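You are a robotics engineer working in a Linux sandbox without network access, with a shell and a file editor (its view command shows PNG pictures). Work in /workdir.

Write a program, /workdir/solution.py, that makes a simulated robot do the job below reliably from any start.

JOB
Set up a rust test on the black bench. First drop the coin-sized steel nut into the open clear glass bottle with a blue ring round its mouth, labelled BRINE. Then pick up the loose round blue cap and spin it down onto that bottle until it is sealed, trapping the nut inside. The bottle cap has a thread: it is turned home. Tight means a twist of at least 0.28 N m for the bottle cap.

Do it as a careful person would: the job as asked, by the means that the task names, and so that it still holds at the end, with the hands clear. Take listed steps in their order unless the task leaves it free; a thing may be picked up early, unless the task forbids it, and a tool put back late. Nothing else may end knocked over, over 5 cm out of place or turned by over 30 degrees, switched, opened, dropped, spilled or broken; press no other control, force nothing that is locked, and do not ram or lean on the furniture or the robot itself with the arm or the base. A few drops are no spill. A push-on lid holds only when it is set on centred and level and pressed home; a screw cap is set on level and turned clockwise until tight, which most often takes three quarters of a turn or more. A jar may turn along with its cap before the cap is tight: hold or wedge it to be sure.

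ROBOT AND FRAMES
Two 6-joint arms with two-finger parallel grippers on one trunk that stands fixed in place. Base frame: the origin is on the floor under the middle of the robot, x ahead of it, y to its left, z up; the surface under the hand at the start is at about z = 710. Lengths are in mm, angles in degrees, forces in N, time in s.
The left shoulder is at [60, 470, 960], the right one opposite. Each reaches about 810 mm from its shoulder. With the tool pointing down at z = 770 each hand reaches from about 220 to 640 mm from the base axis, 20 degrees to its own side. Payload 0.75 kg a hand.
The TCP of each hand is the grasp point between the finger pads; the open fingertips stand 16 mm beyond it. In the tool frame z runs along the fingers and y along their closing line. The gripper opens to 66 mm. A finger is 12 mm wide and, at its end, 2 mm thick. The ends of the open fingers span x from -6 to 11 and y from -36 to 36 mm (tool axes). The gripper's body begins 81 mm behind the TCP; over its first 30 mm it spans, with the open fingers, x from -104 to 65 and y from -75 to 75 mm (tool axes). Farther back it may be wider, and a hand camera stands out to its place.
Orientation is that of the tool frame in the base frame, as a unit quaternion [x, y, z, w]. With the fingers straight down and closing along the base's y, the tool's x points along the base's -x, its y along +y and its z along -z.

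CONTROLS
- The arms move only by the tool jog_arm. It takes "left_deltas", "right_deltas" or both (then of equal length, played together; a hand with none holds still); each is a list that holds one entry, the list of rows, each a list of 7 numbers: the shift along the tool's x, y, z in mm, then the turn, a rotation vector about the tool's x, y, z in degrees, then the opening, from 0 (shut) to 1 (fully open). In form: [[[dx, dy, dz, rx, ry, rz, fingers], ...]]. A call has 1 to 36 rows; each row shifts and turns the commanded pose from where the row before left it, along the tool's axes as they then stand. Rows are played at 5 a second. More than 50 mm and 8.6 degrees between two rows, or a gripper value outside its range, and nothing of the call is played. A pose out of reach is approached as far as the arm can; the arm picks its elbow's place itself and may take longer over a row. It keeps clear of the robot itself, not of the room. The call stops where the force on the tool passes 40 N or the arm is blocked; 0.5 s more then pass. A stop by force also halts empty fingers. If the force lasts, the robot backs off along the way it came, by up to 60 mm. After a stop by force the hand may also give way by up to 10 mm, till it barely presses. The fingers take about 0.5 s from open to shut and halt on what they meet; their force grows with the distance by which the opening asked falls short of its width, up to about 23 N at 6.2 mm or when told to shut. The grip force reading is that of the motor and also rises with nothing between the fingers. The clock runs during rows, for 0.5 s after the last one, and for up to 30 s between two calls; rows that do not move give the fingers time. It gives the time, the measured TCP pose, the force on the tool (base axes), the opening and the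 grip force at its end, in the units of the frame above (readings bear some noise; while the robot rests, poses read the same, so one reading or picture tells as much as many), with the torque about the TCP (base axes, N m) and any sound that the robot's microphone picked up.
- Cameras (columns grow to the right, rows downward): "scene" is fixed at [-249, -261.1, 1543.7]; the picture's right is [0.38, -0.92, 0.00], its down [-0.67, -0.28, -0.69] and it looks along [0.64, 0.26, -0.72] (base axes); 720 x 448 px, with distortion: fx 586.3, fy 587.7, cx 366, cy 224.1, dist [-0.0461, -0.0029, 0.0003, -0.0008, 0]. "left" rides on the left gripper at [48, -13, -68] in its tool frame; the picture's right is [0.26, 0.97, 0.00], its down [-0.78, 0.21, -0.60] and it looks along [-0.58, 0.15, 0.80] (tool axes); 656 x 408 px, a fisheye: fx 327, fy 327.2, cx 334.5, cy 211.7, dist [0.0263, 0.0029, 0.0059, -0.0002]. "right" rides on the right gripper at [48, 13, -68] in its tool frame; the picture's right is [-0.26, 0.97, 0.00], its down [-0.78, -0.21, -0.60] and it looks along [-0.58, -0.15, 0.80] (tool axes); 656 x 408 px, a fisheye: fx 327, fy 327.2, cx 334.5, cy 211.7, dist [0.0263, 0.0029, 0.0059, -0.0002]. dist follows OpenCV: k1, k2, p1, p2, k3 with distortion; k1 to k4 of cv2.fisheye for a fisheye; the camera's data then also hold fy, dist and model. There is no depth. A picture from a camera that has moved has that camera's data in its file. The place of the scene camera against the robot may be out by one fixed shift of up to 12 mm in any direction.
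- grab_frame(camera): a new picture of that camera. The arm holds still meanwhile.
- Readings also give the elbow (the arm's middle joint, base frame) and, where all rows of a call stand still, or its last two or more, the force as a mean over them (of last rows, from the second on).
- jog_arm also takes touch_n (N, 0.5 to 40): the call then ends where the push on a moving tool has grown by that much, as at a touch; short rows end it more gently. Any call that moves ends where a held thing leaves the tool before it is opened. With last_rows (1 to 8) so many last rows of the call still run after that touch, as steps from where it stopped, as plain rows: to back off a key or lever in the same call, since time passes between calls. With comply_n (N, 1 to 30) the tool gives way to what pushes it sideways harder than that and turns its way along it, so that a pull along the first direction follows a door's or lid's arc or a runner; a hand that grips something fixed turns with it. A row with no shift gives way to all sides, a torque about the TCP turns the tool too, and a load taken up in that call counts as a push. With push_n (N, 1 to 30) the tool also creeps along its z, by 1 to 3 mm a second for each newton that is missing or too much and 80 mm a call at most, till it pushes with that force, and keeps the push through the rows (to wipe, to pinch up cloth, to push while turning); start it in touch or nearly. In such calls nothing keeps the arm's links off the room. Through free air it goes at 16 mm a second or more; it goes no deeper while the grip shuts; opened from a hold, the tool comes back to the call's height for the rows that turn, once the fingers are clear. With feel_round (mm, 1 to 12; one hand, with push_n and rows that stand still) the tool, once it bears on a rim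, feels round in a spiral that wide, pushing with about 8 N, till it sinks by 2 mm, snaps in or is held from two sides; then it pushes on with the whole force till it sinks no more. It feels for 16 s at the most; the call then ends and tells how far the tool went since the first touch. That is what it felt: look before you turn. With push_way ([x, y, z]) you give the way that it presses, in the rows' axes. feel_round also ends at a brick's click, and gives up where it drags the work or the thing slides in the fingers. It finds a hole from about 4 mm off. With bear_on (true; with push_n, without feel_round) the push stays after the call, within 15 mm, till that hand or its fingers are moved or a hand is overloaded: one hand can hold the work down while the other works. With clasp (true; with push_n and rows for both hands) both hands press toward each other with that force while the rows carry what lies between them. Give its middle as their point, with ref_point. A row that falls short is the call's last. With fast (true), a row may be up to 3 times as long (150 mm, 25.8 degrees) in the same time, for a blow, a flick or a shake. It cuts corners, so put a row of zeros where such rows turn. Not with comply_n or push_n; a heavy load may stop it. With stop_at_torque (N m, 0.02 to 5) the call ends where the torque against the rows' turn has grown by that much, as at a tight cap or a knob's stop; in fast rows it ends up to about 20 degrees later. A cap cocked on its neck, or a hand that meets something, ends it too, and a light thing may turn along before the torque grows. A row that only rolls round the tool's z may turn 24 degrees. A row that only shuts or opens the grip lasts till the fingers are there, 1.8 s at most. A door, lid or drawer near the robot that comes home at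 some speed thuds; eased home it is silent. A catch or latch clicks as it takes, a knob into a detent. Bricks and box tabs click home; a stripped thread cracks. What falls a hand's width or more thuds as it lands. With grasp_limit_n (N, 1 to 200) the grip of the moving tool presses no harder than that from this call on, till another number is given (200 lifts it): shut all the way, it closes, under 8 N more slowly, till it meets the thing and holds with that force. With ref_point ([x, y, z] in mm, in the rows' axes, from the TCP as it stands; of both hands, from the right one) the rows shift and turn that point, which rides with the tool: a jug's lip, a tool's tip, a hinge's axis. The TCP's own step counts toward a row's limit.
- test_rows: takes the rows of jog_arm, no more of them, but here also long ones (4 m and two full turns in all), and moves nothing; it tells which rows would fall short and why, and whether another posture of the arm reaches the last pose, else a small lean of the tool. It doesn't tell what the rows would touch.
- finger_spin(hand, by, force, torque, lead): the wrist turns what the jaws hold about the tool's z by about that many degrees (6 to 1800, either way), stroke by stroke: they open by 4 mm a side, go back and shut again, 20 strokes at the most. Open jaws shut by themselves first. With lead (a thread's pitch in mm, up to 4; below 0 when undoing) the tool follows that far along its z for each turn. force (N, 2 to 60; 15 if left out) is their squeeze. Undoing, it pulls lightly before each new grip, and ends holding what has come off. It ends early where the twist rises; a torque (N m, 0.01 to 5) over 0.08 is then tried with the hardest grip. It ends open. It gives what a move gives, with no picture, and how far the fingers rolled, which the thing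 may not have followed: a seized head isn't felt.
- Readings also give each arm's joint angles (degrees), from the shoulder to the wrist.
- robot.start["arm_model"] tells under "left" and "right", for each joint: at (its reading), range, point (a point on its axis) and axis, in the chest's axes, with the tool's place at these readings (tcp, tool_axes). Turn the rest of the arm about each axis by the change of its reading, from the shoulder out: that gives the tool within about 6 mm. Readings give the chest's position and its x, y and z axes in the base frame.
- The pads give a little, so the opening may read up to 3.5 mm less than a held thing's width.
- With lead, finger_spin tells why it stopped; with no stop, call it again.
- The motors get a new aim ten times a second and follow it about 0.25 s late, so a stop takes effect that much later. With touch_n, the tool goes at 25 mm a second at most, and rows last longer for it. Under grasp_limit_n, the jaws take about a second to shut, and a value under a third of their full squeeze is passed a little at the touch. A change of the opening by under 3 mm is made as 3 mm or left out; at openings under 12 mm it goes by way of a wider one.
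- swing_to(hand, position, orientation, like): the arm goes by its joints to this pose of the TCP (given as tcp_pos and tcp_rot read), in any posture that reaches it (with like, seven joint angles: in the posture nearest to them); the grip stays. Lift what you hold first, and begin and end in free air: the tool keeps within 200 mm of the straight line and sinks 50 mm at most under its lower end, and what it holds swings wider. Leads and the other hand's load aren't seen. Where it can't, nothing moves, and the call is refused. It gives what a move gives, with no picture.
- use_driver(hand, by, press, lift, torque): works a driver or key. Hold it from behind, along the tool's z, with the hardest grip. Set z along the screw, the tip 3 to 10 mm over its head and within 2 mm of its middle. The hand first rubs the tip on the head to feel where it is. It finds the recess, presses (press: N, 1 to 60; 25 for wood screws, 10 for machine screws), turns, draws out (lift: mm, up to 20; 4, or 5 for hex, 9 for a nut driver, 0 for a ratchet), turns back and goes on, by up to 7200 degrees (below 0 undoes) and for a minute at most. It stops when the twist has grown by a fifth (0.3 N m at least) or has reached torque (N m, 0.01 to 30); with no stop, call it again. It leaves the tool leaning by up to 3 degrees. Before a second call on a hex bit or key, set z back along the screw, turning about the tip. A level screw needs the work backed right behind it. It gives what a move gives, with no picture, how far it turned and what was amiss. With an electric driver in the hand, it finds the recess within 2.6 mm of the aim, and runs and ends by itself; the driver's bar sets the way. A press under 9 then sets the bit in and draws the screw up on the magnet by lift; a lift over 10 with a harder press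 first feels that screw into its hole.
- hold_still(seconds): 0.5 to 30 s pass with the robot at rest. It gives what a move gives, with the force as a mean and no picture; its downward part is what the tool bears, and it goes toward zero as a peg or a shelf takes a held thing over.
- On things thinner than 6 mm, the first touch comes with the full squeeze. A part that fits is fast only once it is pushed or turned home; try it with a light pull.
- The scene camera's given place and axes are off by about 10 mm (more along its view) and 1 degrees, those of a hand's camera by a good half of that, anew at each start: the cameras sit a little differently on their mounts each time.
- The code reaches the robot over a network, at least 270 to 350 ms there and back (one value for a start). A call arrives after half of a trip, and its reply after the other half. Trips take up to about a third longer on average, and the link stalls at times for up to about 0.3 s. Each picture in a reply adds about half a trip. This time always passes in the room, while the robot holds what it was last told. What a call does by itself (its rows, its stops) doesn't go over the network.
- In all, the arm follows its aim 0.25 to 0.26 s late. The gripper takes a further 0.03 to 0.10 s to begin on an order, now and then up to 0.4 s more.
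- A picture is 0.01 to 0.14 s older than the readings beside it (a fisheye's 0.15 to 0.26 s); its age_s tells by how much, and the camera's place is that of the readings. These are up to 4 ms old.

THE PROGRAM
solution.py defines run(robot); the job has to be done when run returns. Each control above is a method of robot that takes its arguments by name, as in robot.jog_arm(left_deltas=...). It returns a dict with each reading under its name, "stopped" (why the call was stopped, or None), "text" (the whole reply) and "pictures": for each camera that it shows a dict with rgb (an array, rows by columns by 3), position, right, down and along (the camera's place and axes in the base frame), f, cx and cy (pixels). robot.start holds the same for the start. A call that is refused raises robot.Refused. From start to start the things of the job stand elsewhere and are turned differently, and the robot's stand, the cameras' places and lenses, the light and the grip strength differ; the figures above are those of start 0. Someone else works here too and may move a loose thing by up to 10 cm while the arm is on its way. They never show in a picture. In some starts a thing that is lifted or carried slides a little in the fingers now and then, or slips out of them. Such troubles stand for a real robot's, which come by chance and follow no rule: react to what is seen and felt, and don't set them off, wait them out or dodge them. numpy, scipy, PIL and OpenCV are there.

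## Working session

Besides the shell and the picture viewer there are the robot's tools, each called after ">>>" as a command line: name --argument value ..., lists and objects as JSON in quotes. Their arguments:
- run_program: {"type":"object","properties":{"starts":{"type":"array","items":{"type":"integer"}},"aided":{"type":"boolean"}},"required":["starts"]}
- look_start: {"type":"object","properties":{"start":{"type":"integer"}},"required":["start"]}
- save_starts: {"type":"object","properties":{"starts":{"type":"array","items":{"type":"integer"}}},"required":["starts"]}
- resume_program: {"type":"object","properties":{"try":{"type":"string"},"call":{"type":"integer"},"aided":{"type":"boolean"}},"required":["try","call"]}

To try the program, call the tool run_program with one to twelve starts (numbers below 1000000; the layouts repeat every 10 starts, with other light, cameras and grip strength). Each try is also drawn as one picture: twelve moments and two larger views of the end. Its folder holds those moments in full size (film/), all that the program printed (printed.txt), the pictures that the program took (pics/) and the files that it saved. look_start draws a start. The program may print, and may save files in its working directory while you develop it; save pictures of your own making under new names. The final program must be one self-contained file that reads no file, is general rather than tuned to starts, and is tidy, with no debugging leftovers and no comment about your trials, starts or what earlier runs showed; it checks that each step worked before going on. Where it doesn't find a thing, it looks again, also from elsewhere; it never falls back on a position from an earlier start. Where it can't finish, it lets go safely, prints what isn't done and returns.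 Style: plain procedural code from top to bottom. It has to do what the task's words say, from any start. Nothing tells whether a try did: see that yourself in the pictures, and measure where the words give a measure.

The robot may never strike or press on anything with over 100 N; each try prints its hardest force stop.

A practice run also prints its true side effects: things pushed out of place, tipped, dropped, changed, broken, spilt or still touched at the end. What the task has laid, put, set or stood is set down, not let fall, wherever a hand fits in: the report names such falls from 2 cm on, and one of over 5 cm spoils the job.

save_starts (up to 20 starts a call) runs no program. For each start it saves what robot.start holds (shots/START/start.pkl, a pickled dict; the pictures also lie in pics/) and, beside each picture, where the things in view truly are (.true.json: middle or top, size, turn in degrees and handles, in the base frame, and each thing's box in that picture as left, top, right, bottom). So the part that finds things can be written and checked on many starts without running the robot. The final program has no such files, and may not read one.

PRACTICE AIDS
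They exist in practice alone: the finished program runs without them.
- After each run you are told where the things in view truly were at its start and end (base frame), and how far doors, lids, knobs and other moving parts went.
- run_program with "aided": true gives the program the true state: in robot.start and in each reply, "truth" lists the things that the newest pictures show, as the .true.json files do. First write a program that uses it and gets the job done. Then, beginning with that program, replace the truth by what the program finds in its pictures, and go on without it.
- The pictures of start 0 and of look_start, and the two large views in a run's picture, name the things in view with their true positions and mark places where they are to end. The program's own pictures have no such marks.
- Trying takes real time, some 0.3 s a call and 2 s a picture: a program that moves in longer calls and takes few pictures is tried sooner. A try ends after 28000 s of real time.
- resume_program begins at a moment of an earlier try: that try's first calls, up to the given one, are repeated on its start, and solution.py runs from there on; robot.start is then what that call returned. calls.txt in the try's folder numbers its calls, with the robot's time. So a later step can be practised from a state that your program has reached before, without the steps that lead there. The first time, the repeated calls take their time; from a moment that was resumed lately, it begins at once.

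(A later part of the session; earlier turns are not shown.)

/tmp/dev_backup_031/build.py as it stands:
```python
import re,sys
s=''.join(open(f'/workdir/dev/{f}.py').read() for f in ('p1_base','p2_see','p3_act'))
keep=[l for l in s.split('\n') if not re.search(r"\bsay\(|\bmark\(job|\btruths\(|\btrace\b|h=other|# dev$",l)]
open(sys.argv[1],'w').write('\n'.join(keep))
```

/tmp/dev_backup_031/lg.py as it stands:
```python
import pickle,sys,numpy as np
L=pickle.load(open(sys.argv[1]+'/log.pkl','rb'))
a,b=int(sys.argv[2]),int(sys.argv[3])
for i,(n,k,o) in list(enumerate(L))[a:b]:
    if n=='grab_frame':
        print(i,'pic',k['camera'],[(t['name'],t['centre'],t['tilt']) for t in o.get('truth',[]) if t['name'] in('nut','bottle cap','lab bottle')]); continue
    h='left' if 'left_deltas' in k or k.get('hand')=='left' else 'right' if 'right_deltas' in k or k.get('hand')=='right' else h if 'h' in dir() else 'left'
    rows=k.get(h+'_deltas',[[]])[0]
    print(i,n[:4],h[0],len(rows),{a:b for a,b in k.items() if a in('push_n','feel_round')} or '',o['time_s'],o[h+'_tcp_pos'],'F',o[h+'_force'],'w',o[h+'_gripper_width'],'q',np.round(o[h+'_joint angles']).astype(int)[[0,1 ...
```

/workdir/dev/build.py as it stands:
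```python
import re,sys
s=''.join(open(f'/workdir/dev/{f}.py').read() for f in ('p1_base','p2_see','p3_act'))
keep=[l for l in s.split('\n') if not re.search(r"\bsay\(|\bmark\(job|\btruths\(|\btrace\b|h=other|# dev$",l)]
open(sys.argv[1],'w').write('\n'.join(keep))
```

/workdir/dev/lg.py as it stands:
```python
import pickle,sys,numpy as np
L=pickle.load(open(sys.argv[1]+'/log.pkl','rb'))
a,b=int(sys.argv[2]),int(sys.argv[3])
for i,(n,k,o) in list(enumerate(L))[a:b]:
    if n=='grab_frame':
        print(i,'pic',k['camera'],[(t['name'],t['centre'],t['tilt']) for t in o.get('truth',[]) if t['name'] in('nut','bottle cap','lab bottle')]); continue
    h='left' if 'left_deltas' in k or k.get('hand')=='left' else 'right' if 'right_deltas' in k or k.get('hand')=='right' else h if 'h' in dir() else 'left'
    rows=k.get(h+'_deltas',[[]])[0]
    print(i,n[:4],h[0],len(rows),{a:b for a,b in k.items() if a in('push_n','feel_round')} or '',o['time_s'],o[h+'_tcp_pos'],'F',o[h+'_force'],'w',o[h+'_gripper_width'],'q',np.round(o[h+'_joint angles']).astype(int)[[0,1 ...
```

```bash
cd /workdir && cp dev/final_044.py solution.py && d=$(ls -d runs/* | tail -1) && echo $d && cat $d/notes.txt && python3 dev/lg.py $d 80 140 | grep -v hold | cut -c1-190
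```

```text
runs/047_start303
MARK cal call 78
plan nut (np.float64(74.47332291615719), 'right', np.float64(-13.280797853970205), 40, np.True_)
  gripped nut [ 209.01 -266.09  725.54] [ 208.99 -267.08  727.61] 15.3
  nut over False [417.18  58.67 834.75  -0.     0.    20.64   1.35]
  nut over True [417.05  58.35 834.75  -0.     0.    20.54   1.36]
  sunken 0.63708436
  sunken 0.8849746
TRUTH nut t=510 ('nut', ([417.0, 79.0, 718.0], -49.0, 0, [714.0, 722.0])) ('bottle cap', ([300.0, 170.0, 718.0], -90.0, 0, [710.0, 726.0])) ('lab bottle', ([414.0, 62.0, 780.0], -101.0, 0, [710.0, 850.0]))
80 jog_ r 4  414.1 [206.5, -267.9, 893.4] F [-2.2, -1.2, 3.6] w 34.0 q [33, 8, 124, 27, 80, 32] 
82 pic right [('nut', [197.0, -264.0, 714.0], 0), ('lab bottle', [414.0, 62.0, 780.0], 0), ('bottle cap', [300.0, 170.0, 718.0], 0)]
83 jog_ r 13  419.9 [206.5, -265.4, 798.6] F [3.8, 1.7, 5.7] w 34.0 q [34, 23, 127, 30, 64, 23] 
84 jog_ r 3  421.4 [206.6, -265.9, 797.5] F [2.4, 2.6, 5.8] w 34.0 q [34, 23, 127, 30, 63, 23] 
86 pic right [('nut', [197.0, -264.0, 714.0], 0), ('lab bottle', [414.0, 62.0, 780.0], 0), ('bottle cap', [300.0, 170.0, 718.0], 0)]
87 jog_ r 8  426.0 [206.7, -269.1, 750.7] F [-9.0, -5.3, 7.9] w 34.0 q [33, 32, 126, 32, 57, 18] 
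88 jog_ r 4  427.7 [210.2, -265.5, 752.9] F [4.1, 1.6, -9.2] w 34.0 q [33, 31, 126, 32, 57, 18] 
89 jog_ r 4  429.3 [207.4, -266.3, 750.7] F [-1.9, -1.5, 4.1] w 34.0 q [33, 32, 126, 32, 57, 18] 
91 pic right [('nut', [197.0, -264.0, 714.0], 0), ('lab bottle', [414.0, 62.0, 780.0], 0), ('bottle cap', [300.0, 170.0, 718.0], 0)]
92 jog_ r 8  434.1 [205.2, -268.7, 737.2] F [-8.4, -5.6, 9.0] w 34.0 q [33, 35, 125, 33, 55, 17] 
93 jog_ r 3  435.6 [207.0, -267.3, 735.8] F [-6.3, -5.6, 8.6] w 34.0 q [33, 35, 125, 33, 55, 17] 
94 jog_ r 7  437.9 [207.3, -266.7, 725.7] F [-6.5, -6.3, 9.1] w 34.0 q [33, 37, 124, 34, 54, 16] 
95 jog_ r 4  439.5 [209.5, -265.2, 727.7] F [-0.8, 0.2, -9.4] w 34.0 q [33, 36, 124, 34, 54, 16] 
96 jog_ r 4  441.2 [207.2, -268.0, 726.1] F [-8.3, -6.5, 6.7] w 34.0 q [33, 37, 124, 33, 54, 16] 
97 jog_ r 3  442.6 [207.0, -266.8, 726.5] F [-2.8, -3.9, 5.8] w 34.0 q [33, 37, 124, 33, 54, 16] 
99 pic right [('nut', [197.0, -264.0, 714.0], 0), ('lab bottle', [414.0, 62.0, 780.0], 0), ('bottle cap', [300.0, 170.0, 718.0], 0)]
100 jog_ r 5  446.8 [207.0, -266.4, 724.9] F [1.3, 2.6, 5.8] w 34.0 q [33, 37, 124, 33, 54, 16] 
101 jog_ r 4  448.6 [207.1, -266.1, 724.8] F [2.4, 1.4, 6.6] w 15.3 q [33, 37, 124, 34, 54, 16] 
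102 jog_ r 9  451.3 [209.7, -265.1, 753.5] F [8.8, 6.3, -11.8] w 15.3 q [33, 31, 126, 32, 57, 18] 
103 jog_ r 15  455.1 [207.3, -266.6, 896.6] F [-0.4, -0.6, -10.5] w 15.3 q [33, 8, 124, 27, 80, 32] 
104 jog_ r 36  463.1 [410.4, 56.1, 888.5] F [-11.5, -17.7, -0.9] w 15.3 q [57, 45, 57, -1, 53, 0] 
105 jog_ r 8  465.6 [409.0, 58.8, 893.0] F [10.4, 15.4, -5.0] w 15.3 q [57, 44, 57, -1, 53, -1] 
108 pic right [('nut', [414.0, 62.0, 877.0], 65), ('lab bottle', [414.0, 62.0, 780.0], 0), ('bottle cap', [300.0, 170.0, 718.0], 0)]
109 jog_ r 9  472.0 [408.3, 60.1, 879.7] F [2.9, 5.2, 5.7] w 15.3 q [57, 44, 60, -1, 48, -1] 
110 jog_ r 6  474.0 [407.5, 58.4, 871.2] F [-1.5, -1.9, 4.2] w 15.3 q [57, 45, 61, -1, 48, 0] 
111 jog_ r 4  475.7 [406.5, 58.6, 870.9] F [7.5, 13.0, -4.2] w 15.3 q [57, 45, 61, -1, 48, 0] 
112 jog_ r 3  477.2 [407.6, 57.7, 871.3] F [2.6, 2.3, -7.0] w 15.3 q [57, 45, 61, -1, 48, 0] 
119 pic right [('nut', [413.0, 61.0, 858.0], 66), ('lab bottle', [414.0, 62.0, 780.0], 0), ('bottle cap', [300.0, 170.0, 718.0], 0)]
120 jog_ r 4  488.5 [407.5, 58.7, 875.7] F [6.3, 11.3, -3.1] w 26.2 q [57, 44, 61, -1, 48, 0] 
121 jog_ r 8  490.9 [406.7, 56.6, 886.7] F [-0.7, -0.9, -9.1] w 26.2 q [57, 44, 59, -1, 51, 0] 
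122 jog_ r 8  493.4 [408.8, 59.3, 904.0] F [6.5, 10.5, -5.0] w 26.2 q [57, 43, 59, -1, 51, 0] 
123 jog_ r 7  495.6 [408.5, 59.0, 902.1] F [-0.5, -1.4, 4.5] w 26.2 q [57, 43, 59, -1, 51, 0] 
124 jog_ r 4  497.9 [408.5, 58.7, 901.9] F [-4.7, -7.4, -2.2] w 65.9 q [57, 43, 59, -1, 51, 0] 
125 jog_ r 22  503.1 [394.3, 97.1, 902.0] F [-15.9, -26.4, -2.2] w 65.9 q [60, 52, 40, -2, 62, 93] 
127 pic right [('nut', [417.0, 79.0, 718.0], 0), ('lab bottle', [414.0, 62.0, 780.0], 0), ('bottle cap', [300.0, 170.0, 718.0], 0)]
128 jog_ r 8  508.1 [445.9, 61.9, 896.9] F [-23.4, -26.9, -2.3] w 65.9 q [49, 53, 41, 18, 63, 81] 
130 pic right [('nut', [417.0, 79.0, 718.0], 0), ('lab bottle', [414.0, 62.0, 780.0], 0), ('bottle cap', [300.0, 170.0, 718.0], 0)]
131 jog_ l 4  512.3 [297.2, 301.5, 1016.6] F [1.3, 0.2, 0.5] w 65.9 q [35, -13, 113, 0, 79, 35] 
132 jog_ r 4  514.0 [446.4, 62.1, 897.4] F [-14.5, -16.2, -0.4] w 65.9 q [49, 53, 40, 18, 63, 81] 
133 jog_ r 36  522.0 [308.0, -283.6, 1010.8] F [11.7, 9.5, 2.5] w 65.9 q [36, -10, 111, 1, 77, 36] 
```

```bash
cd /workdir && cat > solution.py <<'EOF'
def run(robot):
    s=robot.start
    print(s['stopped'],[(h,s[h+'_tcp_pos'],s[h+'_force'],s[h+'_joint angles']) for h in ('left','right')])
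EOF
```

```text
(no output)
```

>>> resume_program --try "044_start303" --call 148

```text
start 303: the program ran to its end; ended at 321 s after 0 calls; force stops 0; side effects: none; picture: runs/048_start303/film.png
truly, at the start (base frame, mm): nut middle [264.0, -193.0, 714.0], turned -150.0 degrees; lab bottle middle [414.0, 62.0, 780.0], turned -101.0 degrees; bottle cap middle [300.0, 170.0, 718.0], turned -90.0 degrees; marker pen middle [471.0, 197.0, 719.0], turned -176.0 degrees; marker cap middle [476.0, 146.0, 718.0], turned -176.0 degrees; stirrer plate heat dial middle [573.0, 195.0, 760.0], turned to 270.0 degrees (shut 270.0, open 0.0); small lab beaker middle [561.0, 321.0, 748.0], turned -120.0 degrees; medium lab beaker middle [510.0, 410.0, 757.0], turned -80.0 degrees; stirrer plate stir dial middle [573.0, 105.0, 760.0], turned to 0.0 degrees (shut 0.0, open 180.0); conical flask middle [530.0, -20.0, 782.0], turned -90.0 degrees; blue bottle cap middle [660.0, 450.0, 878.0], turned -90.0 degrees; petri dish middle [500.0, -140.0, 717.0], turned -90.0 degrees
truly, at the end (base frame, mm): nut middle [412.0, 71.0, 718.0], turned -132.0 degrees; lab bottle middle [414.0, 62.0, 780.0], turned -101.0 degrees; marker cap middle [476.0, 146.0, 718.0], turned -176.0 degrees; bottle cap middle [300.0, 170.0, 718.0], turned -90.0 degrees; stirrer plate stir dial middle [573.0, 105.0, 760.0], turned to 0.0 degrees (shut 0.0, open 180.0); conical flask middle [530.0, -20.0, 782.0], turned -90.0 degrees; marker pen middle [471.0, 197.0, 719.0], turned -176.0 degrees; stirrer plate heat dial middle [573.0, 195.0, 760.0], turned to 270.0 degrees (shut 270.0, open 0.0); petri dish middle [500.0, -140.0, 717.0], turned -90.0 degrees;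 small lab beaker middle [561.0, 321.0, 748.0], turned -120.0 degrees; measuring cylinder middle [700.0, -40.0, 835.0], turned -90.0 degrees; stirrer plate middle [715.0, 150.0, 760.0], turned -90.0 degrees; medium lab beaker middle [510.0, 410.0, 757.0], turned -80.0 degrees; first strip end middle [470.0, 504.0, 711.0], turned to 0.0 degrees (shut 0.0, open 90.0); blue bottle cap middle [660.0, 450.0, 878.0], turned -90.0 degrees; second strip end middle [501.0, 519.0, 711.0], turned to 0.0 degrees (shut 0.0, open 90.0)
truly, parts that move: stirrer plate heat dial turns from 270 (shut) to 0 (open) degrees: 270 at the start, 270 to 270 on the way, 270 at the end; stirrer plate stir dial turns from 0 (shut) to 180 (open) degrees: 0 at the start, 0 to 0 on the way, 0 at the end; first strip end turns from 0 (shut) to 90 (open) degrees: 0 at the start, 0 to 0 on the way, 0 at the end; second strip end turns from 0 (shut) to 90 (open) degrees: 0 at the start, 0 to 0 on the way, 0 at the end; lab balance tare button slides from 0 (shut) to 2 (open) mm: -0 at the start, -0 to -0 on the way, -0 at the end; lab balance side door slides from 0 (shut) to 108 (open) mm: 0 at the start, 0 to 0 on the way, 0 at the end
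None [('left', [296.7, 301.7, 1015.7], [-0.1, -0.8, 1.2], [34.9, -13.4, 0.0, 113.0, 0.8, 78.6, 34.8]), ('right', [395.4, 98.9, 908.6], [-4.2, -6.3, 2.3], [60.1, 52.1, 0.0, 39.6, -2.4, 62.4, 92.5])]
```

```bash
cd /workdir && cp dev/final_044.py solution.py
```

```text
(no output)
```

```bash
cd /workdir && cat > solution.py <<'EOF'
def run(robot):
    s=robot.start
    print(s['stopped'],[(h,s[h+'_tcp_pos'],s[h+'_force'],s[h+'_joint angles']) for h in ('left','right')])
EOF
```

```text
(no output)
```

>>> resume_program --try "044_start303" --call 254

```text
start 303: the program ran to its end; ended at 535 s after 0 calls; force stops 1, the hardest at 40 N; side effects: none; picture: runs/049_start303/film.png
truly, at the start (base frame, mm): nut middle [264.0, -193.0, 714.0], turned -150.0 degrees; lab bottle middle [414.0, 62.0, 780.0], turned -101.0 degrees; bottle cap middle [300.0, 170.0, 718.0], turned -90.0 degrees; marker pen middle [471.0, 197.0, 719.0], turned -176.0 degrees; marker cap middle [476.0, 146.0, 718.0], turned -176.0 degrees; stirrer plate heat dial middle [573.0, 195.0, 760.0], turned to 270.0 degrees (shut 270.0, open 0.0); small lab beaker middle [561.0, 321.0, 748.0], turned -120.0 degrees; medium lab beaker middle [510.0, 410.0, 757.0], turned -80.0 degrees; stirrer plate stir dial middle [573.0, 105.0, 760.0], turned to 0.0 degrees (shut 0.0, open 180.0); conical flask middle [530.0, -20.0, 782.0], turned -90.0 degrees; blue bottle cap middle [660.0, 450.0, 878.0], turned -90.0 degrees; petri dish middle [500.0, -140.0, 717.0], turned -90.0 degrees
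truly, at the end (base frame, mm): lab bottle middle [414.0, 64.0, 780.0], turned -104.0 degrees; bottle cap middle [414.0, 64.0, 848.0], turned -70.0 degrees; conical flask middle [530.0, -20.0, 782.0], turned -90.0 degrees; marker cap middle [476.0, 146.0, 718.0], turned -176.0 degrees; stirrer plate stir dial middle [573.0, 105.0, 760.0], turned to 0.0 degrees (shut 0.0, open 180.0); marker pen middle [471.0, 197.0, 719.0], turned -176.0 degrees; petri dish middle [500.0, -140.0, 717.0], turned -90.0 degrees; stirrer plate heat dial middle [573.0, 195.0, 760.0], turned to 270.0 degrees (shut 270.0, open 0.0); measuring cylinder middle [700.0, -40.0, 835.0], turned -90.0 degrees; small lab beaker middle [561.0, 321.0, 748.0], turned -120.0 degrees; stirrer plate middle [715.0, 150.0, 760.0], turned -90.0 degrees; pad of report forms middle [490.0, -290.0, 714.0], turned -85.0 degrees; medium lab beaker middle [510.0, 410.0, 757.0], turned -80.0 degrees; lab balance tare button middle [641.0, -300.0, 771.0], slid to -0.0 (shut 0.0, open 2.0)
truly, parts that move: stirrer plate heat dial turns from 270 (shut) to 0 (open) degrees: 270 at the start, 270 to 270 on the way, 270 at the end; stirrer plate stir dial turns from 0 (shut) to 180 (open) degrees: 0 at the start, 0 to 0 on the way, 0 at the end; second strip end turns from 0 (shut) to 90 (open) degrees: 0 at the start, 0 to 0 on the way, 0 at the end; third strip end turns from 0 (shut) to 90 (open) degrees: 0 at the start, 0 to 0 on the way, 0 at the end; fourth strip end turns from 0 (shut) to 90 (open) degrees: 0 at the start, 0 to 0 on the way, 0 at the end; lab balance tare button slides from 0 (shut) to 2 (open) mm: -0 at the start, -0 to -0 on the way, -0 at the end
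None [('left', [417.9, 68.0, 904.7], [5.8, -7.5, -1.4], [49.0, 42.6, 0.0, 54.4, -1.8, 84.9, 142.6]), ('right', [385.7, 34.6, 813.9], [-8.9, -10.5, 9.7], [56.9, 54.1, 0.0, 101.7, -1.0, -65.6, -0.8])]
```

```bash
cd /workdir && cp dev/final_044.py solution.py
```

```text
(no output)
```

```bash
cd /workdir && cat > solution.py <<'EOF'
def run(robot):
    s=robot.start
    print(s['stopped'],[(h,s[h+'_tcp_pos'],s[h+'_force'],s[h+'_joint angles']) for h in ('left','right')])
EOF
```

```text
(no output)
```

>>> resume_program --try "044_start303" --call 151

```text
start 303: the program ran to its end; ended at 328 s after 0 calls; force stops 1, the hardest at 40 N; side effects: none; picture: runs/050_start303/film.png
truly, at the start (base frame, mm): nut middle [264.0, -193.0, 714.0], turned -150.0 degrees; lab bottle middle [414.0, 62.0, 780.0], turned -101.0 degrees; bottle cap middle [300.0, 170.0, 718.0], turned -90.0 degrees; marker pen middle [471.0, 197.0, 719.0], turned -176.0 degrees; marker cap middle [476.0, 146.0, 718.0], turned -176.0 degrees; stirrer plate heat dial middle [573.0, 195.0, 760.0], turned to 270.0 degrees (shut 270.0, open 0.0); small lab beaker middle [561.0, 321.0, 748.0], turned -120.0 degrees; medium lab beaker middle [510.0, 410.0, 757.0], turned -80.0 degrees; stirrer plate stir dial middle [573.0, 105.0, 760.0], turned to 0.0 degrees (shut 0.0, open 180.0); conical flask middle [530.0, -20.0, 782.0], turned -90.0 degrees; blue bottle cap middle [660.0, 450.0, 878.0], turned -90.0 degrees; petri dish middle [500.0, -140.0, 717.0], turned -90.0 degrees
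truly, at the end (base frame, mm): lab bottle middle [414.0, 62.0, 780.0], turned -101.0 degrees; marker cap middle [476.0, 146.0, 718.0], turned -176.0 degrees; bottle cap middle [300.0, 170.0, 718.0], turned -90.0 degrees; conical flask middle [530.0, -20.0, 782.0], turned -90.0 degrees; stirrer plate stir dial middle [573.0, 105.0, 760.0], turned to 0.0 degrees (shut 0.0, open 180.0); marker pen middle [471.0, 197.0, 719.0], turned -176.0 degrees; stirrer plate heat dial middle [573.0, 195.0, 760.0], turned to 270.0 degrees (shut 270.0, open 0.0); petri dish middle [500.0, -140.0, 717.0], turned -90.0 degrees; small lab beaker middle [561.0, 321.0, 748.0], turned -120.0 degrees; measuring cylinder middle [700.0, -40.0, 835.0], turned -90.0 degrees; stirrer plate middle [715.0, 150.0, 760.0], turned -90.0 degrees; medium lab beaker middle [510.0, 410.0, 757.0], turned -80.0 degrees; first strip end middle [470.0, 504.0, 711.0], turned to 0.0 degrees (shut 0.0, open 90.0); blue bottle cap middle [660.0, 450.0, 878.0], turned -90.0 degrees; second strip end middle [501.0, 519.0, 711.0], turned to 0.0 degrees (shut 0.0, open 90.0); aluminium strip middle [470.0, 554.0, 711.0], turned -90.0 degrees
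truly, parts that move: stirrer plate heat dial turns from 270 (shut) to 0 (open) degrees: 270 at the start, 270 to 270 on the way, 270 at the end; stirrer plate stir dial turns from 0 (shut) to 180 (open) degrees: 0 at the start, 0 to 0 on the way, 0 at the end; second strip end turns from 0 (shut) to 90 (open) degrees: 0 at the start, 0 to 0 on the way, 0 at the end; third strip end turns from 0 (shut) to 90 (open) degrees: 0 at the start, 0 to 0 on the way, 0 at the end; first strip end turns from 0 (shut) to 90 (open) degrees: 0 at the start, 0 to 0 on the way, 0 at the end
stopped in row 4 (right hand): the force on the tool passed its limit at 40 N (the readings are from after the stop); the commanded pose is now the measured one [('left', [296.7, 301.7, 1015.7], [-0.1, -0.7, 1.2], [34.9, -13.4, 0.0, 113.0, 0.8, 78.6, 34.8]), ('right', [394.4, 96.4, 904.3], [-14.0, -22.6, -4.7], [60.1, 51.8, 0.0, 41.0, -2.3, 61.9, 92.4])]
```

```bash
cd /workdir && cp dev/final_044.py solution.py
```

```text
(no output)
```

```bash
cd /workdir && cmp solution.py dev/final_044.py && python3 dev/build.py /tmp/check.py && cmp /tmp/check.py solution.py && echo "final in place"
```

```text
final in place
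```

>>> run_program --starts '[410,411,412,413,414,415,416,417,418,419]'

```text
start 410: the program ran to its end; ended at 624 s after 294 calls; force stops 0; side effects: none; picture: runs/051_start410/film.png
truly, at the start (base frame, mm): nut middle [319.0, -261.0, 714.0], turned -38.0 degrees; lab bottle middle [279.0, -83.0, 780.0], turned 129.0 degrees; bottle cap middle [300.0, 70.0, 718.0], turned -90.0 degrees; marker cap middle [476.0, 46.0, 718.0], turned -176.0 degrees; marker pen middle [471.0, 97.0, 719.0], turned -176.0 degrees; stirrer plate heat dial middle [573.0, 95.0, 760.0], turned to 270.0 degrees (shut 270.0, open 0.0); stirrer plate stir dial middle [573.0, 5.0, 760.0], turned to 0.0 degrees (shut 0.0, open 180.0); conical flask middle [530.0, -120.0, 782.0], turned -90.0 degrees; pad of report forms middle [490.0, -390.0, 714.0], turned -85.0 degrees
truly, at the end (base frame, mm): lab bottle middle [278.0, -87.0, 780.0], turned 122.0 degrees; bottle cap middle [278.0, -87.0, 846.0], turned 9.0 degrees; medium lab beaker middle [510.0, 310.0, 757.0], turned -80.0 degrees; pad of report forms middle [490.0, -390.0, 714.0], turned -85.0 degrees; petri dish middle [500.0, -240.0, 717.0], turned -90.0 degrees; small lab beaker middle [561.0, 221.0, 748.0], turned -120.0 degrees; marker pen middle [471.0, 97.0, 719.0], turned -176.0 degrees; conical flask middle [530.0, -120.0, 782.0], turned -90.0 degrees; stirrer plate heat dial middle [573.0, 95.0, 760.0], turned to 270.0 degrees (shut 270.0, open 0.0); marker cap middle [476.0, 46.0, 718.0], turned -176.0 degrees; water bottle middle [660.0, 350.0, 796.0], turned -90.0 degrees; lab balance tare button middle [641.0, -400.0, 771.0], slid to -0.0 (shut 0.0, open 2.0)
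truly, parts that move: stirrer plate heat dial turns from 270 (shut) to 0 (open) degrees: 270 at the start, 270 to 270 on the way, 270 at the end; stirrer plate stir dial turns from 0 (shut) to 180 (open) degrees: 0 at the start, 0 to 0 on the way, 0 at the end; first strip end turns from 0 (shut) to 90 (open) degrees: 0 at the start, 0 to 0 on the way, 0 at the end; second strip end turns from 0 (shut) to 90 (open) degrees: 0 at the start, 0 to 0 on the way, 0 at the end; green buffer plunger slides from 0 (shut) to 19 (open) mm: -0 at the start, -0 to -0 on the way, -0 at the end; third strip end turns from 0 (shut) to 90 (open) degrees: 0 at the start, 0 to 0 on the way, 0 at the end; fourth strip end turns from 0 (shut) to 90 (open) degrees: 0 at the start, 0 to 0 on the way, 0 at the end; lab balance tare button slides from 0 (shut) to 2 (open) mm: -0 at the start, -0 to -0 on the way, -0 at the end
Done: the nut is in the bottle and the cap is tight, at a twist of 0.59 N m as read.

start 411: the program ran to its end; ended at 611 s after 269 calls; force stops 0; side effects: none; picture: runs/051_start411/film.png
truly, at the start (base frame, mm): nut middle [317.0, -183.0, 714.0], turned 170.0 degrees; lab bottle middle [257.0, -18.0, 780.0], turned 13.0 degrees; bottle cap middle [300.0, 120.0, 718.0], turned -90.0 degrees; marker cap middle [476.0, 96.0, 718.0], turned -176.0 degrees; marker pen middle [471.0, 147.0, 719.0], turned -176.0 degrees; stirrer plate stir dial middle [573.0, 55.0, 760.0], turned to 0.0 degrees (shut 0.0, open 180.0); stirrer plate heat dial middle [573.0, 145.0, 760.0], turned to 270.0 degrees (shut 270.0, open 0.0); conical flask middle [530.0, -70.0, 782.0], turned -90.0 degrees; small lab beaker middle [561.0, 271.0, 748.0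], turned -120.0 degrees; medium lab beaker middle [510.0, 360.0, 757.0], turned -80.0 degrees
truly, at the end (base frame, mm): lab bottle middle [254.0, -16.0, 780.0], turned 13.0 degrees; bottle cap middle [254.0, -16.0, 846.0], turned 24.0 degrees; medium lab beaker middle [510.0, 360.0, 757.0], turned -80.0 degrees; pad of report forms middle [490.0, -340.0, 714.0], turned -85.0 degrees; marker pen middle [471.0, 147.0, 719.0], turned -176.0 degrees; petri dish middle [500.0, -190.0, 717.0], turned -90.0 degrees; small lab beaker middle [561.0, 271.0, 748.0], turned -120.0 degrees; first strip end middle [470.0, 454.0, 711.0], turned to 0.0 degrees (shut 0.0, open 90.0); blue bottle cap middle [660.0, 400.0, 878.0], turned -90.0 degrees; second strip end middle [501.0, 469.0, 711.0], turned to 0.0 degrees (shut 0.0, open 90.0); marker cap middle [476.0, 96.0, 718.0], turned -176.0 degrees; aluminium strip middle [470.0, 504.0, 711.0], turned -90.0 degrees; stirrer plate heat dial middle [573.0, 145.0, 760.0], turned to 270.0 degrees (shut 270.0, open 0.0); conical flask middle [530.0, -70.0, 782.0], turned -90.0 degrees; third strip end middle [538.0, 457.0, 711.0], turned to 0.0 degrees (shut 0.0, open 90.0); lab balance tare button middle [641.0, -350.0, 771.0], slid to -0.0 (shut 0.0, open 2.0)
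truly, parts that move: stirrer plate stir dial turns from 0 (shut) to 180 (open) degrees: 0 at the start, 0 to 0 on the way, 0 at the end; stirrer plate heat dial turns from 270 (shut) to 0 (open) degrees: 270 at the start, 270 to 270 on the way, 270 at the end; first strip end turns from 0 (shut) to 90 (open) degrees: 0 at the start, 0 to 0 on the way, 0 at the end; second strip end turns from 0 (shut) to 90 (open) degrees: 0 at the start, 0 to 0 on the way, 0 at the end; third strip end turns from 0 (shut) to 90 (open) degrees: 0 at the start, 0 to 0 on the way, 0 at the end; fourth strip end turns from 0 (shut) to 90 (open) degrees: 0 at the start, 0 to 0 on the way, 0 at the end; lab balance tare button slides from 0 (shut) to 2 (open) mm: -0 at the start, -0 to -0 on the way, -0 at the end; lab balance side door slides from 0 (shut) to 108 (open) mm: 0 at the start, 0 to 0 on the way, 0 at the end
Done: the nut is in the bottle and the cap is tight, at a twist of 0.57 N m as read.

start 412: the program ran to its end; ended at 931 s after 389 calls; force stops 0; side effects: none; picture: runs/051_start412/film.png
truly, at the start (base frame, mm): nut middle [476.0, -195.0, 714.0], turned -100.0 degrees; lab bottle middle [323.0, -117.0, 780.0], turned 156.0 degrees; bottle cap middle [350.0, 70.0, 718.0], turned -90.0 degrees; marker cap middle [526.0, 46.0, 718.0], turned -176.0 degrees; marker pen middle [521.0, 97.0, 719.0], turned -176.0 degrees; stirrer plate stir dial middle [623.0, 5.0, 760.0], turned to 0.0 degrees (shut 0.0, open 180.0); stirrer plate heat dial middle [623.0, 95.0, 760.0], turned to 270.0 degrees (shut 270.0, open 0.0); conical flask middle [580.0, -120.0, 782.0], turned -90.0 degrees; petri dish middle [550.0, -240.0, 717.0],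 turned -90.0 degrees; small lab beaker middle [611.0, 221.0, 748.0], turned -120.0 degrees; pad of report forms middle [540.0, -390.0, 714.0], turned -85.0 degrees; medium lab beaker middle [560.0, 310.0, 757.0], turned -80.0 degrees
truly, at the end (base frame, mm): lab bottle middle [323.0, -119.0, 780.0], turned 155.0 degrees; bottle cap middle [323.0, -119.0, 845.0], turned 9.0 degrees; medium lab beaker middle [560.0, 310.0, 757.0], turned -80.0 degrees; first strip end middle [520.0, 404.0, 711.0], turned to 0.0 degrees (shut 0.0, open 90.0); pad of report forms middle [540.0, -390.0, 714.0], turned -85.0 degrees; petri dish middle [550.0, -240.0, 717.0], turned -90.0 degrees; aluminium strip middle [520.0, 454.0, 711.0], turned -90.0 degrees; second strip end middle [551.0, 419.0, 711.0], turned to 0.0 degrees (shut 0.0, open 90.0); marker pen middle [521.0, 97.0, 719.0], turned -176.0 degrees; conical flask middle [580.0, -120.0, 782.0], turned -90.0 degrees; aluminium strip middle [551.0, 469.0, 711.0], turned -90.0 degrees; aluminium strip middle [588.0, 457.0, 711.0], turned -90.0 degrees
truly, parts that move: stirrer plate stir dial turns from 0 (shut) to 180 (open) degrees: 0 at the start, 0 to 0 on the way, 0 at the end; stirrer plate heat dial turns from 270 (shut) to 0 (open) degrees: 270 at the start, 270 to 270 on the way, 270 at the end; first strip end turns from 0 (shut) to 90 (open) degrees: 0 at the start, 0 to 0 on the way, 0 at the end; second strip end turns from 0 (shut) to 90 (open) degrees: 0 at the start, 0 to 0 on the way, 0 at the end; green buffer plunger slides from 0 (shut) to 19 (open) mm: -0 at the start, -0 to -0 on the way, -0 at the end; third strip end turns from 0 (shut) to 90 (open) degrees: 0 at the start, 0 to 0 on the way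, 0 at the end; fourth strip end turns from 0 (shut) to 90 (open) degrees: 0 at the start, 0 to 0 on the way, 0 at the end; lab balance tare button slides from 0 (shut) to 2 (open) mm: -0 at the start, -0 to -0 on the way, -0 at the end
Done: the nut is in the bottle and the cap is tight, at a twist of 0.79 N m as read.

start 413: the program ran to its end; ended at 601 s after 264 calls; force stops 0; side effects: none; picture: runs/051_start413/film.png
truly, at the start (base frame, mm): nut middle [264.0, -193.0, 714.0], turned -150.0 degrees; lab bottle middle [414.0, 62.0, 780.0], turned -101.0 degrees; bottle cap middle [300.0, 170.0, 718.0], turned -90.0 degrees; marker pen middle [471.0, 197.0, 719.0], turned -176.0 degrees; conical flask middle [530.0, -20.0, 782.0], turned -90.0 degrees; marker cap middle [476.0, 146.0, 718.0], turned -176.0 degrees; stirrer plate heat dial middle [573.0, 195.0, 760.0], turned to 270.0 degrees (shut 270.0, open 0.0); petri dish middle [500.0, -140.0, 717.0], turned -90.0 degrees; stirrer plate stir dial middle [573.0, 105.0, 760.0], turned to 0.0 degrees (shut 0.0, open 180.0); small lab beaker middle [561.0, 321.0, 748.0], turned -120.0 degrees; medium lab beaker middle [510.0, 410.0, 757.0], turned -80.0 degrees; pad of report forms middle [490.0, -290.0, 714.0], turned -85.0 degrees; blue bottle cap middle [660.0, 450.0, 878.0], turned -90.0 degrees; measuring cylinder middle [700.0, -40.0, 835.0], turned -90.0 degrees
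truly, at the end (base frame, mm): lab bottle middle [410.0, 61.0, 780.0], turned -114.0 degrees; bottle cap middle [410.0, 61.0, 846.0], turned 51.0 degrees; pad of report forms middle [490.0, -290.0, 714.0], turned -85.0 degrees; marker pen middle [471.0, 197.0, 719.0], turned -176.0 degrees; medium lab beaker middle [510.0, 410.0, 757.0], turned -80.0 degrees; small lab beaker middle [561.0, 321.0, 748.0], turned -120.0 degrees; marker cap middle [476.0, 146.0, 718.0], turned -176.0 degrees; petri dish middle [500.0, -140.0, 717.0], turned -90.0 degrees; stirrer plate heat dial middle [573.0, 195.0, 760.0], turned to 270.0 degrees (shut 270.0, open 0.0); first strip end middle [470.0, 504.0, 711.0], turned to 0.0 degrees (shut 0.0, open 90.0); lab balance tare button middle [641.0, -300.0, 771.0], slid to -0.0 (shut 0.0, open 2.0); stirrer plate stir dial middle [573.0, 105.0, 760.0], turned to 0.0 degrees (shut 0.0, open 180.0); conical flask middle [530.0, -20.0, 782.0], turned -90.0 degrees
truly, parts that move: stirrer plate heat dial turns from 270 (shut) to 0 (open) degrees: 270 at the start, 270 to 270 on the way, 270 at the end; stirrer plate stir dial turns from 0 (shut) to 180 (open) degrees: 0 at the start, 0 to 0 on the way, 0 at the end; first strip end turns from 0 (shut) to 90 (open) degrees: 0 at the start, 0 to 0 on the way, 0 at the end; second strip end turns from 0 (shut) to 90 (open) degrees: 0 at the start, 0 to 0 on the way, 0 at the end; lab balance tare button slides from 0 (shut) to 2 (open) mm: -0 at the start, -0 to -0 on the way, -0 at the end; third strip end turns from 0 (shut) to 90 (open) degrees: 0 at the start, 0 to 0 on the way, 0 at the end; lab balance side door slides from 0 (shut) to 108 (open) mm: 0 at the start, 0 to 0 on the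 way, 0 at the end
Done: the nut is in the bottle and the cap is tight, at a twist of 0.58 N m as read.

start 414: the program ran to its end; ended at 740 s after 332 calls; force stops 0; side effects: none; picture: runs/051_start414/film.png
truly, at the start (base frame, mm): nut middle [427.0, -74.0, 714.0], turned -166.0 degrees; lab bottle middle [291.0, -2.0, 780.0], turned 120.0 degrees; bottle cap middle [300.0, 120.0, 718.0], turned -90.0 degrees; marker pen middle [471.0, 147.0, 719.0], turned -176.0 degrees; marker cap middle [476.0, 96.0, 718.0], turned -176.0 degrees; conical flask middle [530.0, -70.0, 782.0], turned -90.0 degrees; stirrer plate heat dial middle [573.0, 145.0, 760.0], turned to 270.0 degrees (shut 270.0, open 0.0); stirrer plate stir dial middle [573.0, 55.0, 760.0], turned to 0.0 degrees (shut 0.0, open 180.0)
truly, at the end (base frame, mm): lab bottle middle [287.0, 0.0, 780.0], turned 120.0 degrees; bottle cap middle [287.0, 0.0, 846.0], turned -75.0 degrees; medium lab beaker middle [510.0, 360.0, 757.0], turned -80.0 degrees; pad of report forms middle [490.0, -340.0, 714.0], turned -85.0 degrees; marker pen middle [471.0, 147.0, 719.0], turned -176.0 degrees; small lab beaker middle [561.0, 271.0, 748.0], turned -120.0 degrees; petri dish middle [500.0, -190.0, 717.0], turned -90.0 degrees; marker cap middle [476.0, 96.0, 718.0], turned -176.0 degrees; aluminium strip middle [470.0, 504.0, 711.0], turned -90.0 degrees; stirrer plate heat dial middle [573.0, 145.0, 760.0], turned to 270.0 degrees (shut 270.0, open 0.0); conical flask middle [530.0, -70.0, 782.0], turned -90.0 degrees; lab balance tare button middle [641.0, -350.0, 771.0], slid to -0.0 (shut 0.0, open 2.0); spent specimen piece middle [465.0, 575.0, 711.0], turned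 180.0 degrees; stirrer plate stir dial middle [573.0, 55.0, 760.0], turned to 0.0 degrees (shut 0.0, open 180.0)
truly, parts that move: stirrer plate heat dial turns from 270 (shut) to 0 (open) degrees: 270 at the start, 270 to 270 on the way, 270 at the end; stirrer plate stir dial turns from 0 (shut) to 180 (open) degrees: 0 at the start, 0 to 0 on the way, 0 at the end; first strip end turns from 0 (shut) to 90 (open) degrees: 0 at the start, 0 to 0 on the way, 0 at the end; second strip end turns from 0 (shut) to 90 (open) degrees: 0 at the start, 0 to 0 on the way, 0 at the end; third strip end turns from 0 (shut) to 90 (open) degrees: 0 at the start, 0 to 0 on the way, 0 at the end; lab balance tare button slides from 0 (shut) to 2 (open) mm: -0 at the start, -0 to -0 on the way, -0 at the end; lab balance side door slides from 0 (shut) to 108 (open) mm: 0 at the start, 0 to 0 on the way, 0 at the end
Done: the nut is in the bottle and the cap is tight, at a twist of 0.56 N m as read.

start 415: the program ran to its end; ended at 706 s after 314 calls; force stops 0; side effects: none; picture: runs/051_start415/film.png
truly, at the start (base frame, mm): nut middle [412.0, -125.0, 714.0], turned -175.0 degrees; lab bottle middle [430.0, -10.0, 780.0], turned 106.0 degrees; bottle cap middle [300.0, 170.0, 718.0], turned -90.0 degrees; conical flask middle [530.0, -20.0, 782.0], turned -90.0 degrees; petri dish middle [500.0, -140.0, 717.0], turned -90.0 degrees; marker cap middle [476.0, 146.0, 718.0], turned -176.0 degrees; marker pen middle [471.0, 197.0, 719.0], turned -176.0 degrees; pad of report forms middle [490.0, -290.0, 714.0], turned -85.0 degrees; stirrer plate heat dial middle [573.0, 195.0, 760.0], turned to 270.0 degrees (shut 270.0, open 0.0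); stirrer plate stir dial middle [573.0, 105.0, 760.0], turned to 0.0 degrees (shut 0.0, open 180.0); small lab beaker middle [561.0, 321.0, 748.0], turned -120.0 degrees; measuring cylinder middle [700.0, -40.0, 835.0], turned -90.0 degrees; lab balance tare button middle [641.0, -300.0, 771.0], slid to -0.0 (shut 0.0, open 2.0)
truly, at the end (base frame, mm): lab bottle middle [432.0, -8.0, 780.0], turned 106.0 degrees; marker pen middle [471.0, 197.0, 719.0], turned -176.0 degrees; medium lab beaker middle [510.0, 410.0, 757.0], turned -80.0 degrees; pad of report forms middle [490.0, -290.0, 714.0], turned -85.0 degrees; bottle cap middle [432.0, -8.0, 846.0], turned 65.0 degrees; small lab beaker middle [561.0, 321.0, 748.0], turned -120.0 degrees; marker cap middle [476.0, 146.0, 718.0], turned -176.0 degrees; stirrer plate heat dial middle [573.0, 195.0, 760.0], turned to 270.0 degrees (shut 270.0, open 0.0); petri dish middle [500.0, -140.0, 717.0], turned -90.0 degrees; lab balance tare button middle [641.0, -300.0, 771.0], slid to -0.0 (shut 0.0, open 2.0); stirrer plate stir dial middle [573.0, 105.0, 760.0], turned to 0.0 degrees (shut 0.0, open 180.0); conical flask middle [530.0, -20.0, 782.0], turned -90.0 degrees
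truly, parts that move: stirrer plate heat dial turns from 270 (shut) to 0 (open) degrees: 270 at the start, 270 to 270 on the way, 270 at the end; stirrer plate stir dial turns from 0 (shut) to 180 (open) degrees: 0 at the start, 0 to 0 on the way, 0 at the end; lab balance tare button slides from 0 (shut) to 2 (open) mm: -0 at the start, -0 to -0 on the way, -0 at the end; first strip end turns from 0 (shut) to 90 (open) degrees: 0 at the start, 0 to 0 on the way, 0 at the end; second strip end turns from 0 (shut) to 90 (open) degrees: 0 at the start, 0 to 0 on the way, 0 at the end; third strip end turns from 0 (shut) to 90 (open) degrees: 0 at the start, 0 to 0 on the way, 0 at the end; lab balance side door slides from 0 (shut) to 108 (open) mm: 0 at the start, 0 to 0 on the way, 0 at the end
Done: the nut is in the bottle and the cap is tight, at a twist of 0.65 N m as read.

start 416: the program ran to its end; ended at 691 s after 310 calls; force stops 0; side effects: none; picture: runs/051_start416/film.png
truly, at the start (base frame, mm): nut middle [450.0, -185.0, 714.0], turned 142.0 degrees; lab bottle middle [432.0, 16.0, 780.0], turned 75.0 degrees; bottle cap middle [350.0, 120.0, 718.0], turned -90.0 degrees; marker pen middle [521.0, 147.0, 719.0], turned -176.0 degrees; conical flask middle [580.0, -70.0, 782.0], turned -90.0 degrees; marker cap middle [526.0, 96.0, 718.0], turned -176.0 degrees; petri dish middle [550.0, -190.0, 717.0], turned -90.0 degrees; stirrer plate heat dial middle [623.0, 145.0, 760.0], turned to 270.0 degrees (shut 270.0, open 0.0); stirrer plate stir dial middle [623.0, 55.0, 760.0], turned to 0.0 degrees (shut 0.0, open 180.0); medium lab beaker middle [560.0, 360.0, 757.0], turned -80.0 degrees; small lab beaker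 middle [611.0, 271.0, 748.0], turned -120.0 degrees; pad of report forms middle [540.0, -340.0, 714.0], turned -85.0 degrees
truly, at the end (base frame, mm): lab bottle middle [429.0, 14.0, 780.0], turned 67.0 degrees; bottle cap middle [429.0, 14.0, 846.0], turned 52.0 degrees; medium lab beaker middle [560.0, 360.0, 757.0], turned -80.0 degrees; pad of report forms middle [540.0, -340.0, 714.0], turned -85.0 degrees; marker pen middle [521.0, 147.0, 719.0], turned -176.0 degrees; petri dish middle [550.0, -190.0, 717.0], turned -90.0 degrees; first strip end middle [520.0, 454.0, 711.0], turned to 0.0 degrees (shut 0.0, open 90.0); small lab beaker middle [611.0, 271.0, 748.0], turned -120.0 degrees; marker cap middle [526.0, 96.0, 718.0], turned -176.0 degrees; aluminium strip middle [520.0, 504.0, 711.0], turned -90.0 degrees; second strip end middle [551.0, 469.0, 711.0], turned to 0.0 degrees (shut 0.0, open 90.0); stirrer plate heat dial middle [623.0, 145.0, 760.0], turned to 270.0 degrees (shut 270.0, open 0.0); blue bottle cap middle [710.0, 400.0, 878.0], turned -90.0 degrees; conical flask middle [580.0, -70.0, 782.0], turned -90.0 degrees; third strip end middle [588.0, 457.0, 711.0], turned to 0.0 degrees (shut 0.0, open 90.0); aluminium strip middle [551.0, 519.0, 711.0], turned -90.0 degrees
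truly, parts that move: stirrer plate heat dial turns from 270 (shut) to 0 (open) degrees: 270 at the start, 270 to 270 on the way, 270 at the end; stirrer plate stir dial turns from 0 (shut) to 180 (open) degrees: 0 at the start, 0 to 0 on the way, 0 at the end; first strip end turns from 0 (shut) to 90 (open) degrees: 0 at the start, 0 to 0 on the way, 0 at the end; second strip end turns from 0 (shut) to 90 (open) degrees: 0 at the start, 0 to 0 on the way, 0 at the end; third strip end turns from 0 (shut) to 90 (open) degrees: 0 at the start, 0 to 0 on the way, 0 at the end; lab balance tare button slides from 0 (shut) to 2 (open) mm: -0 at the start, -0 to -0 on the way, -0 at the end
Done: the nut is in the bottle and the cap is tight, at a twist of 0.58 N m as read.

start 417: the program ran to its end; ended at 659 s after 306 calls; force stops 0; side effects: none; picture: runs/051_start417/film.png
truly, at the start (base frame, mm): nut middle [339.0, -185.0, 714.0], turned 46.0 degrees; lab bottle middle [352.0, -87.0, 780.0], turned 145.0 degrees; bottle cap middle [300.0, 120.0, 718.0], turned -90.0 degrees; marker cap middle [476.0, 96.0, 718.0], turned -176.0 degrees; conical flask middle [530.0, -70.0, 782.0], turned -90.0 degrees; petri dish middle [500.0, -190.0, 717.0], turned -90.0 degrees; marker pen middle [471.0, 147.0, 719.0], turned -176.0 degrees; stirrer plate stir dial middle [573.0, 55.0, 760.0], turned to 0.0 degrees (shut 0.0, open 180.0); stirrer plate heat dial middle [573.0, 145.0, 760.0], turned to 270.0 degrees (shut 270.0, open 0.0); pad of report forms middle [490.0, -340.0, 714.0], turned -85.0 degrees; lab balance tare button middle [641.0, -350.0, 771.0], slid to -0.0 (shut 0.0, open 2.0); small lab beaker middle [561.0, 271.0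, 748.0], turned -120.0 degrees; measuring cylinder middle [700.0, -90.0, 835.0], turned -90.0 degrees; medium lab beaker middle [510.0, 360.0, 757.0], turned -80.0 degrees
truly, at the end (base frame, mm): lab bottle middle [351.0, -86.0, 780.0], turned 148.0 degrees; bottle cap middle [351.0, -86.0, 846.0], turned 1.0 degrees; medium lab beaker middle [510.0, 360.0, 757.0], turned -80.0 degrees; pad of report forms middle [490.0, -340.0, 714.0], turned -85.0 degrees; marker pen middle [471.0, 147.0, 719.0], turned -176.0 degrees; small lab beaker middle [561.0, 271.0, 748.0], turned -120.0 degrees; petri dish middle [500.0, -190.0, 717.0], turned -90.0 degrees; marker cap middle [476.0, 96.0, 718.0], turned -176.0 degrees; stirrer plate heat dial middle [573.0, 145.0, 760.0], turned to 270.0 degrees (shut 270.0, open 0.0); conical flask middle [530.0, -70.0, 782.0], turned -90.0 degrees; lab balance tare button middle [641.0, -350.0, 771.0], slid to -0.0 (shut 0.0, open 2.0); stirrer plate stir dial middle [573.0, 55.0, 760.0], turned to 0.0 degrees (shut 0.0, open 180.0)
truly, parts that move: stirrer plate stir dial turns from 0 (shut) to 180 (open) degrees: 0 at the start, 0 to 0 on the way, 0 at the end; stirrer plate heat dial turns from 270 (shut) to 0 (open) degrees: 270 at the start, 270 to 270 on the way, 270 at the end; lab balance tare button slides from 0 (shut) to 2 (open) mm: -0 at the start, -0 to -0 on the way, -0 at the end; first strip end turns from 0 (shut) to 90 (open) degrees: 0 at the start, 0 to 0 on the way, 0 at the end; second strip end turns from 0 (shut) to 90 (open) degrees: 0 at the start, 0 to 0 on the way, 0 at the end; third strip end turns from 0 (shut) to 90 (open) degrees: 0 at the start, 0 to 0 on the way, 0 at the end; fourth strip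 end turns from 0 (shut) to 90 (open) degrees: 0 at the start, 0 to 0 on the way, 0 at the end; lab balance side door slides from 0 (shut) to 108 (open) mm: 0 at the start, 0 to 0 on the way, 0 at the end
Done: the nut is in the bottle and the cap is tight, at a twist of 0.63 N m as read.

start 418: the program ran to its end; ended at 652 s after 288 calls; force stops 0; side effects: none; picture: runs/051_start418/film.png
truly, at the start (base frame, mm): nut middle [383.0, -184.0, 714.0], turned -127.0 degrees; lab bottle middle [340.0, 6.0, 780.0], turned 95.0 degrees; bottle cap middle [350.0, 170.0, 718.0], turned -90.0 degrees; marker cap middle [526.0, 146.0, 718.0], turned -176.0 degrees; marker pen middle [521.0, 197.0, 719.0], turned -176.0 degrees; stirrer plate stir dial middle [623.0, 105.0, 760.0], turned to 0.0 degrees (shut 0.0, open 180.0); stirrer plate heat dial middle [623.0, 195.0, 760.0], turned to 270.0 degrees (shut 270.0, open 0.0); conical flask middle [580.0, -20.0, 782.0], turned -90.0 degrees
truly, at the end (base frame, mm): lab bottle middle [340.0, 8.0, 780.0], turned 81.0 degrees; bottle cap middle [340.0, 8.0, 846.0], turned 13.0 degrees; pad of report forms middle [540.0, -290.0, 714.0], turned -85.0 degrees; marker pen middle [521.0, 197.0, 719.0], turned -176.0 degrees; medium lab beaker middle [560.0, 410.0, 757.0], turned -80.0 degrees; marker cap middle [526.0, 146.0, 718.0], turned -176.0 degrees; small lab beaker middle [611.0, 321.0, 748.0], turned -120.0 degrees; petri dish middle [550.0, -140.0, 717.0], turned -90.0 degrees; stirrer plate heat dial middle [623.0, 195.0, 760.0], turned to 270.0 degrees (shut 270.0, open 0.0); aluminium strip middle [520.0, 554.0, 711.0], turned -90.0 degrees
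truly, parts that move: stirrer plate stir dial turns from 0 (shut) to 180 (open) degrees: 0 at the start, 0 to 0 on the way, 0 at the end; stirrer plate heat dial turns from 270 (shut) to 0 (open) degrees: 270 at the start, 270 to 270 on the way, 270 at the end; first strip end turns from 0 (shut) to 90 (open) degrees: 0 at the start, 0 to 0 on the way, 0 at the end; second strip end turns from 0 (shut) to 90 (open) degrees: 0 at the start, 0 to 0 on the way, 0 at the end; third strip end turns from 0 (shut) to 90 (open) degrees: 0 at the start, 0 to 0 on the way, 0 at the end; lab balance tare button slides from 0 (shut) to 2 (open) mm: -0 at the start, -0 to -0 on the way, -0 at the end; lab balance side door slides from 0 (shut) to 108 (open) mm: 0 at the start, 0 to 0 on the way, 0 at the end
Done: the nut is in the bottle and the cap is tight, at a twist of 0.54 N m as read.

start 419: the program ran to its end; ended at 634 s after 294 calls; force stops 0; side effects: none; picture: runs/051_start419/film.png
truly, at the start (base frame, mm): nut middle [265.0, -170.0, 714.0], turned 62.0 degrees; lab bottle middle [398.0, -75.0, 780.0], turned 15.0 degrees; bottle cap middle [300.0, 170.0, 718.0], turned -90.0 degrees; marker cap middle [476.0, 146.0, 718.0], turned -176.0 degrees; marker pen middle [471.0, 197.0, 719.0], turned -176.0 degrees; stirrer plate stir dial middle [573.0, 105.0, 760.0], turned to 0.0 degrees (shut 0.0, open 180.0); conical flask middle [530.0, -20.0, 782.0], turned -90.0 degrees; stirrer plate heat dial middle [573.0, 195.0, 760.0], turned to 270.0 degrees (shut 270.0, open 0.0); small lab beaker middle [561.0, 321.0, 748.0], turned -120.0 degrees; petri dish middle [500.0, -140.0, 717.0], turned -90.0 degrees; medium lab beaker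 middle [510.0, 410.0, 757.0], turned -80.0 degrees
truly, at the end (base frame, mm): lab bottle middle [393.0, -79.0, 780.0], turned 8.0 degrees; bottle cap middle [393.0, -79.0, 846.0], turned 90.0 degrees; marker pen middle [471.0, 197.0, 719.0], turned -176.0 degrees; medium lab beaker middle [510.0, 410.0, 757.0], turned -80.0 degrees; pad of report forms middle [490.0, -290.0, 714.0], turned -85.0 degrees; marker cap middle [476.0, 146.0, 718.0], turned -176.0 degrees; small lab beaker middle [561.0, 321.0, 748.0], turned -120.0 degrees; stirrer plate heat dial middle [573.0, 195.0, 760.0], turned to 270.0 degrees (shut 270.0, open 0.0); petri dish middle [500.0, -140.0, 717.0], turned -90.0 degrees; stirrer plate stir dial middle [573.0, 105.0, 760.0], turned to 0.0 degrees (shut 0.0, open 180.0); lab balance tare button middle [641.0, -300.0, 771.0], slid to -0.0 (shut 0.0, open 2.0)
truly, parts that move: stirrer plate stir dial turns from 0 (shut) to 180 (open) degrees: 0 at the start, 0 to 0 on the way, 0 at the end; stirrer plate heat dial turns from 270 (shut) to 0 (open) degrees: 270 at the start, 270 to 270 on the way, 270 at the end; first strip end turns from 0 (shut) to 90 (open) degrees: 0 at the start, 0 to 0 on the way, 0 at the end; second strip end turns from 0 (shut) to 90 (open) degrees: 0 at the start, 0 to 0 on the way, 0 at the end; lab balance tare button slides from 0 (shut) to 2 (open) mm: -0 at the start, -0 to -0 on the way, -0 at the end; third strip end turns from 0 (shut) to 90 (open) degrees: 0 at the start, 0 to 0 on the way, 0 at the end; lab balance side door slides from 0 (shut) to 108 (open) mm: 0 at the start, 0 to 0 on the way, 0 at the end
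Done: the nut is in the bottle and the cap is tight, at a twist of 0.62 N m as read.
```

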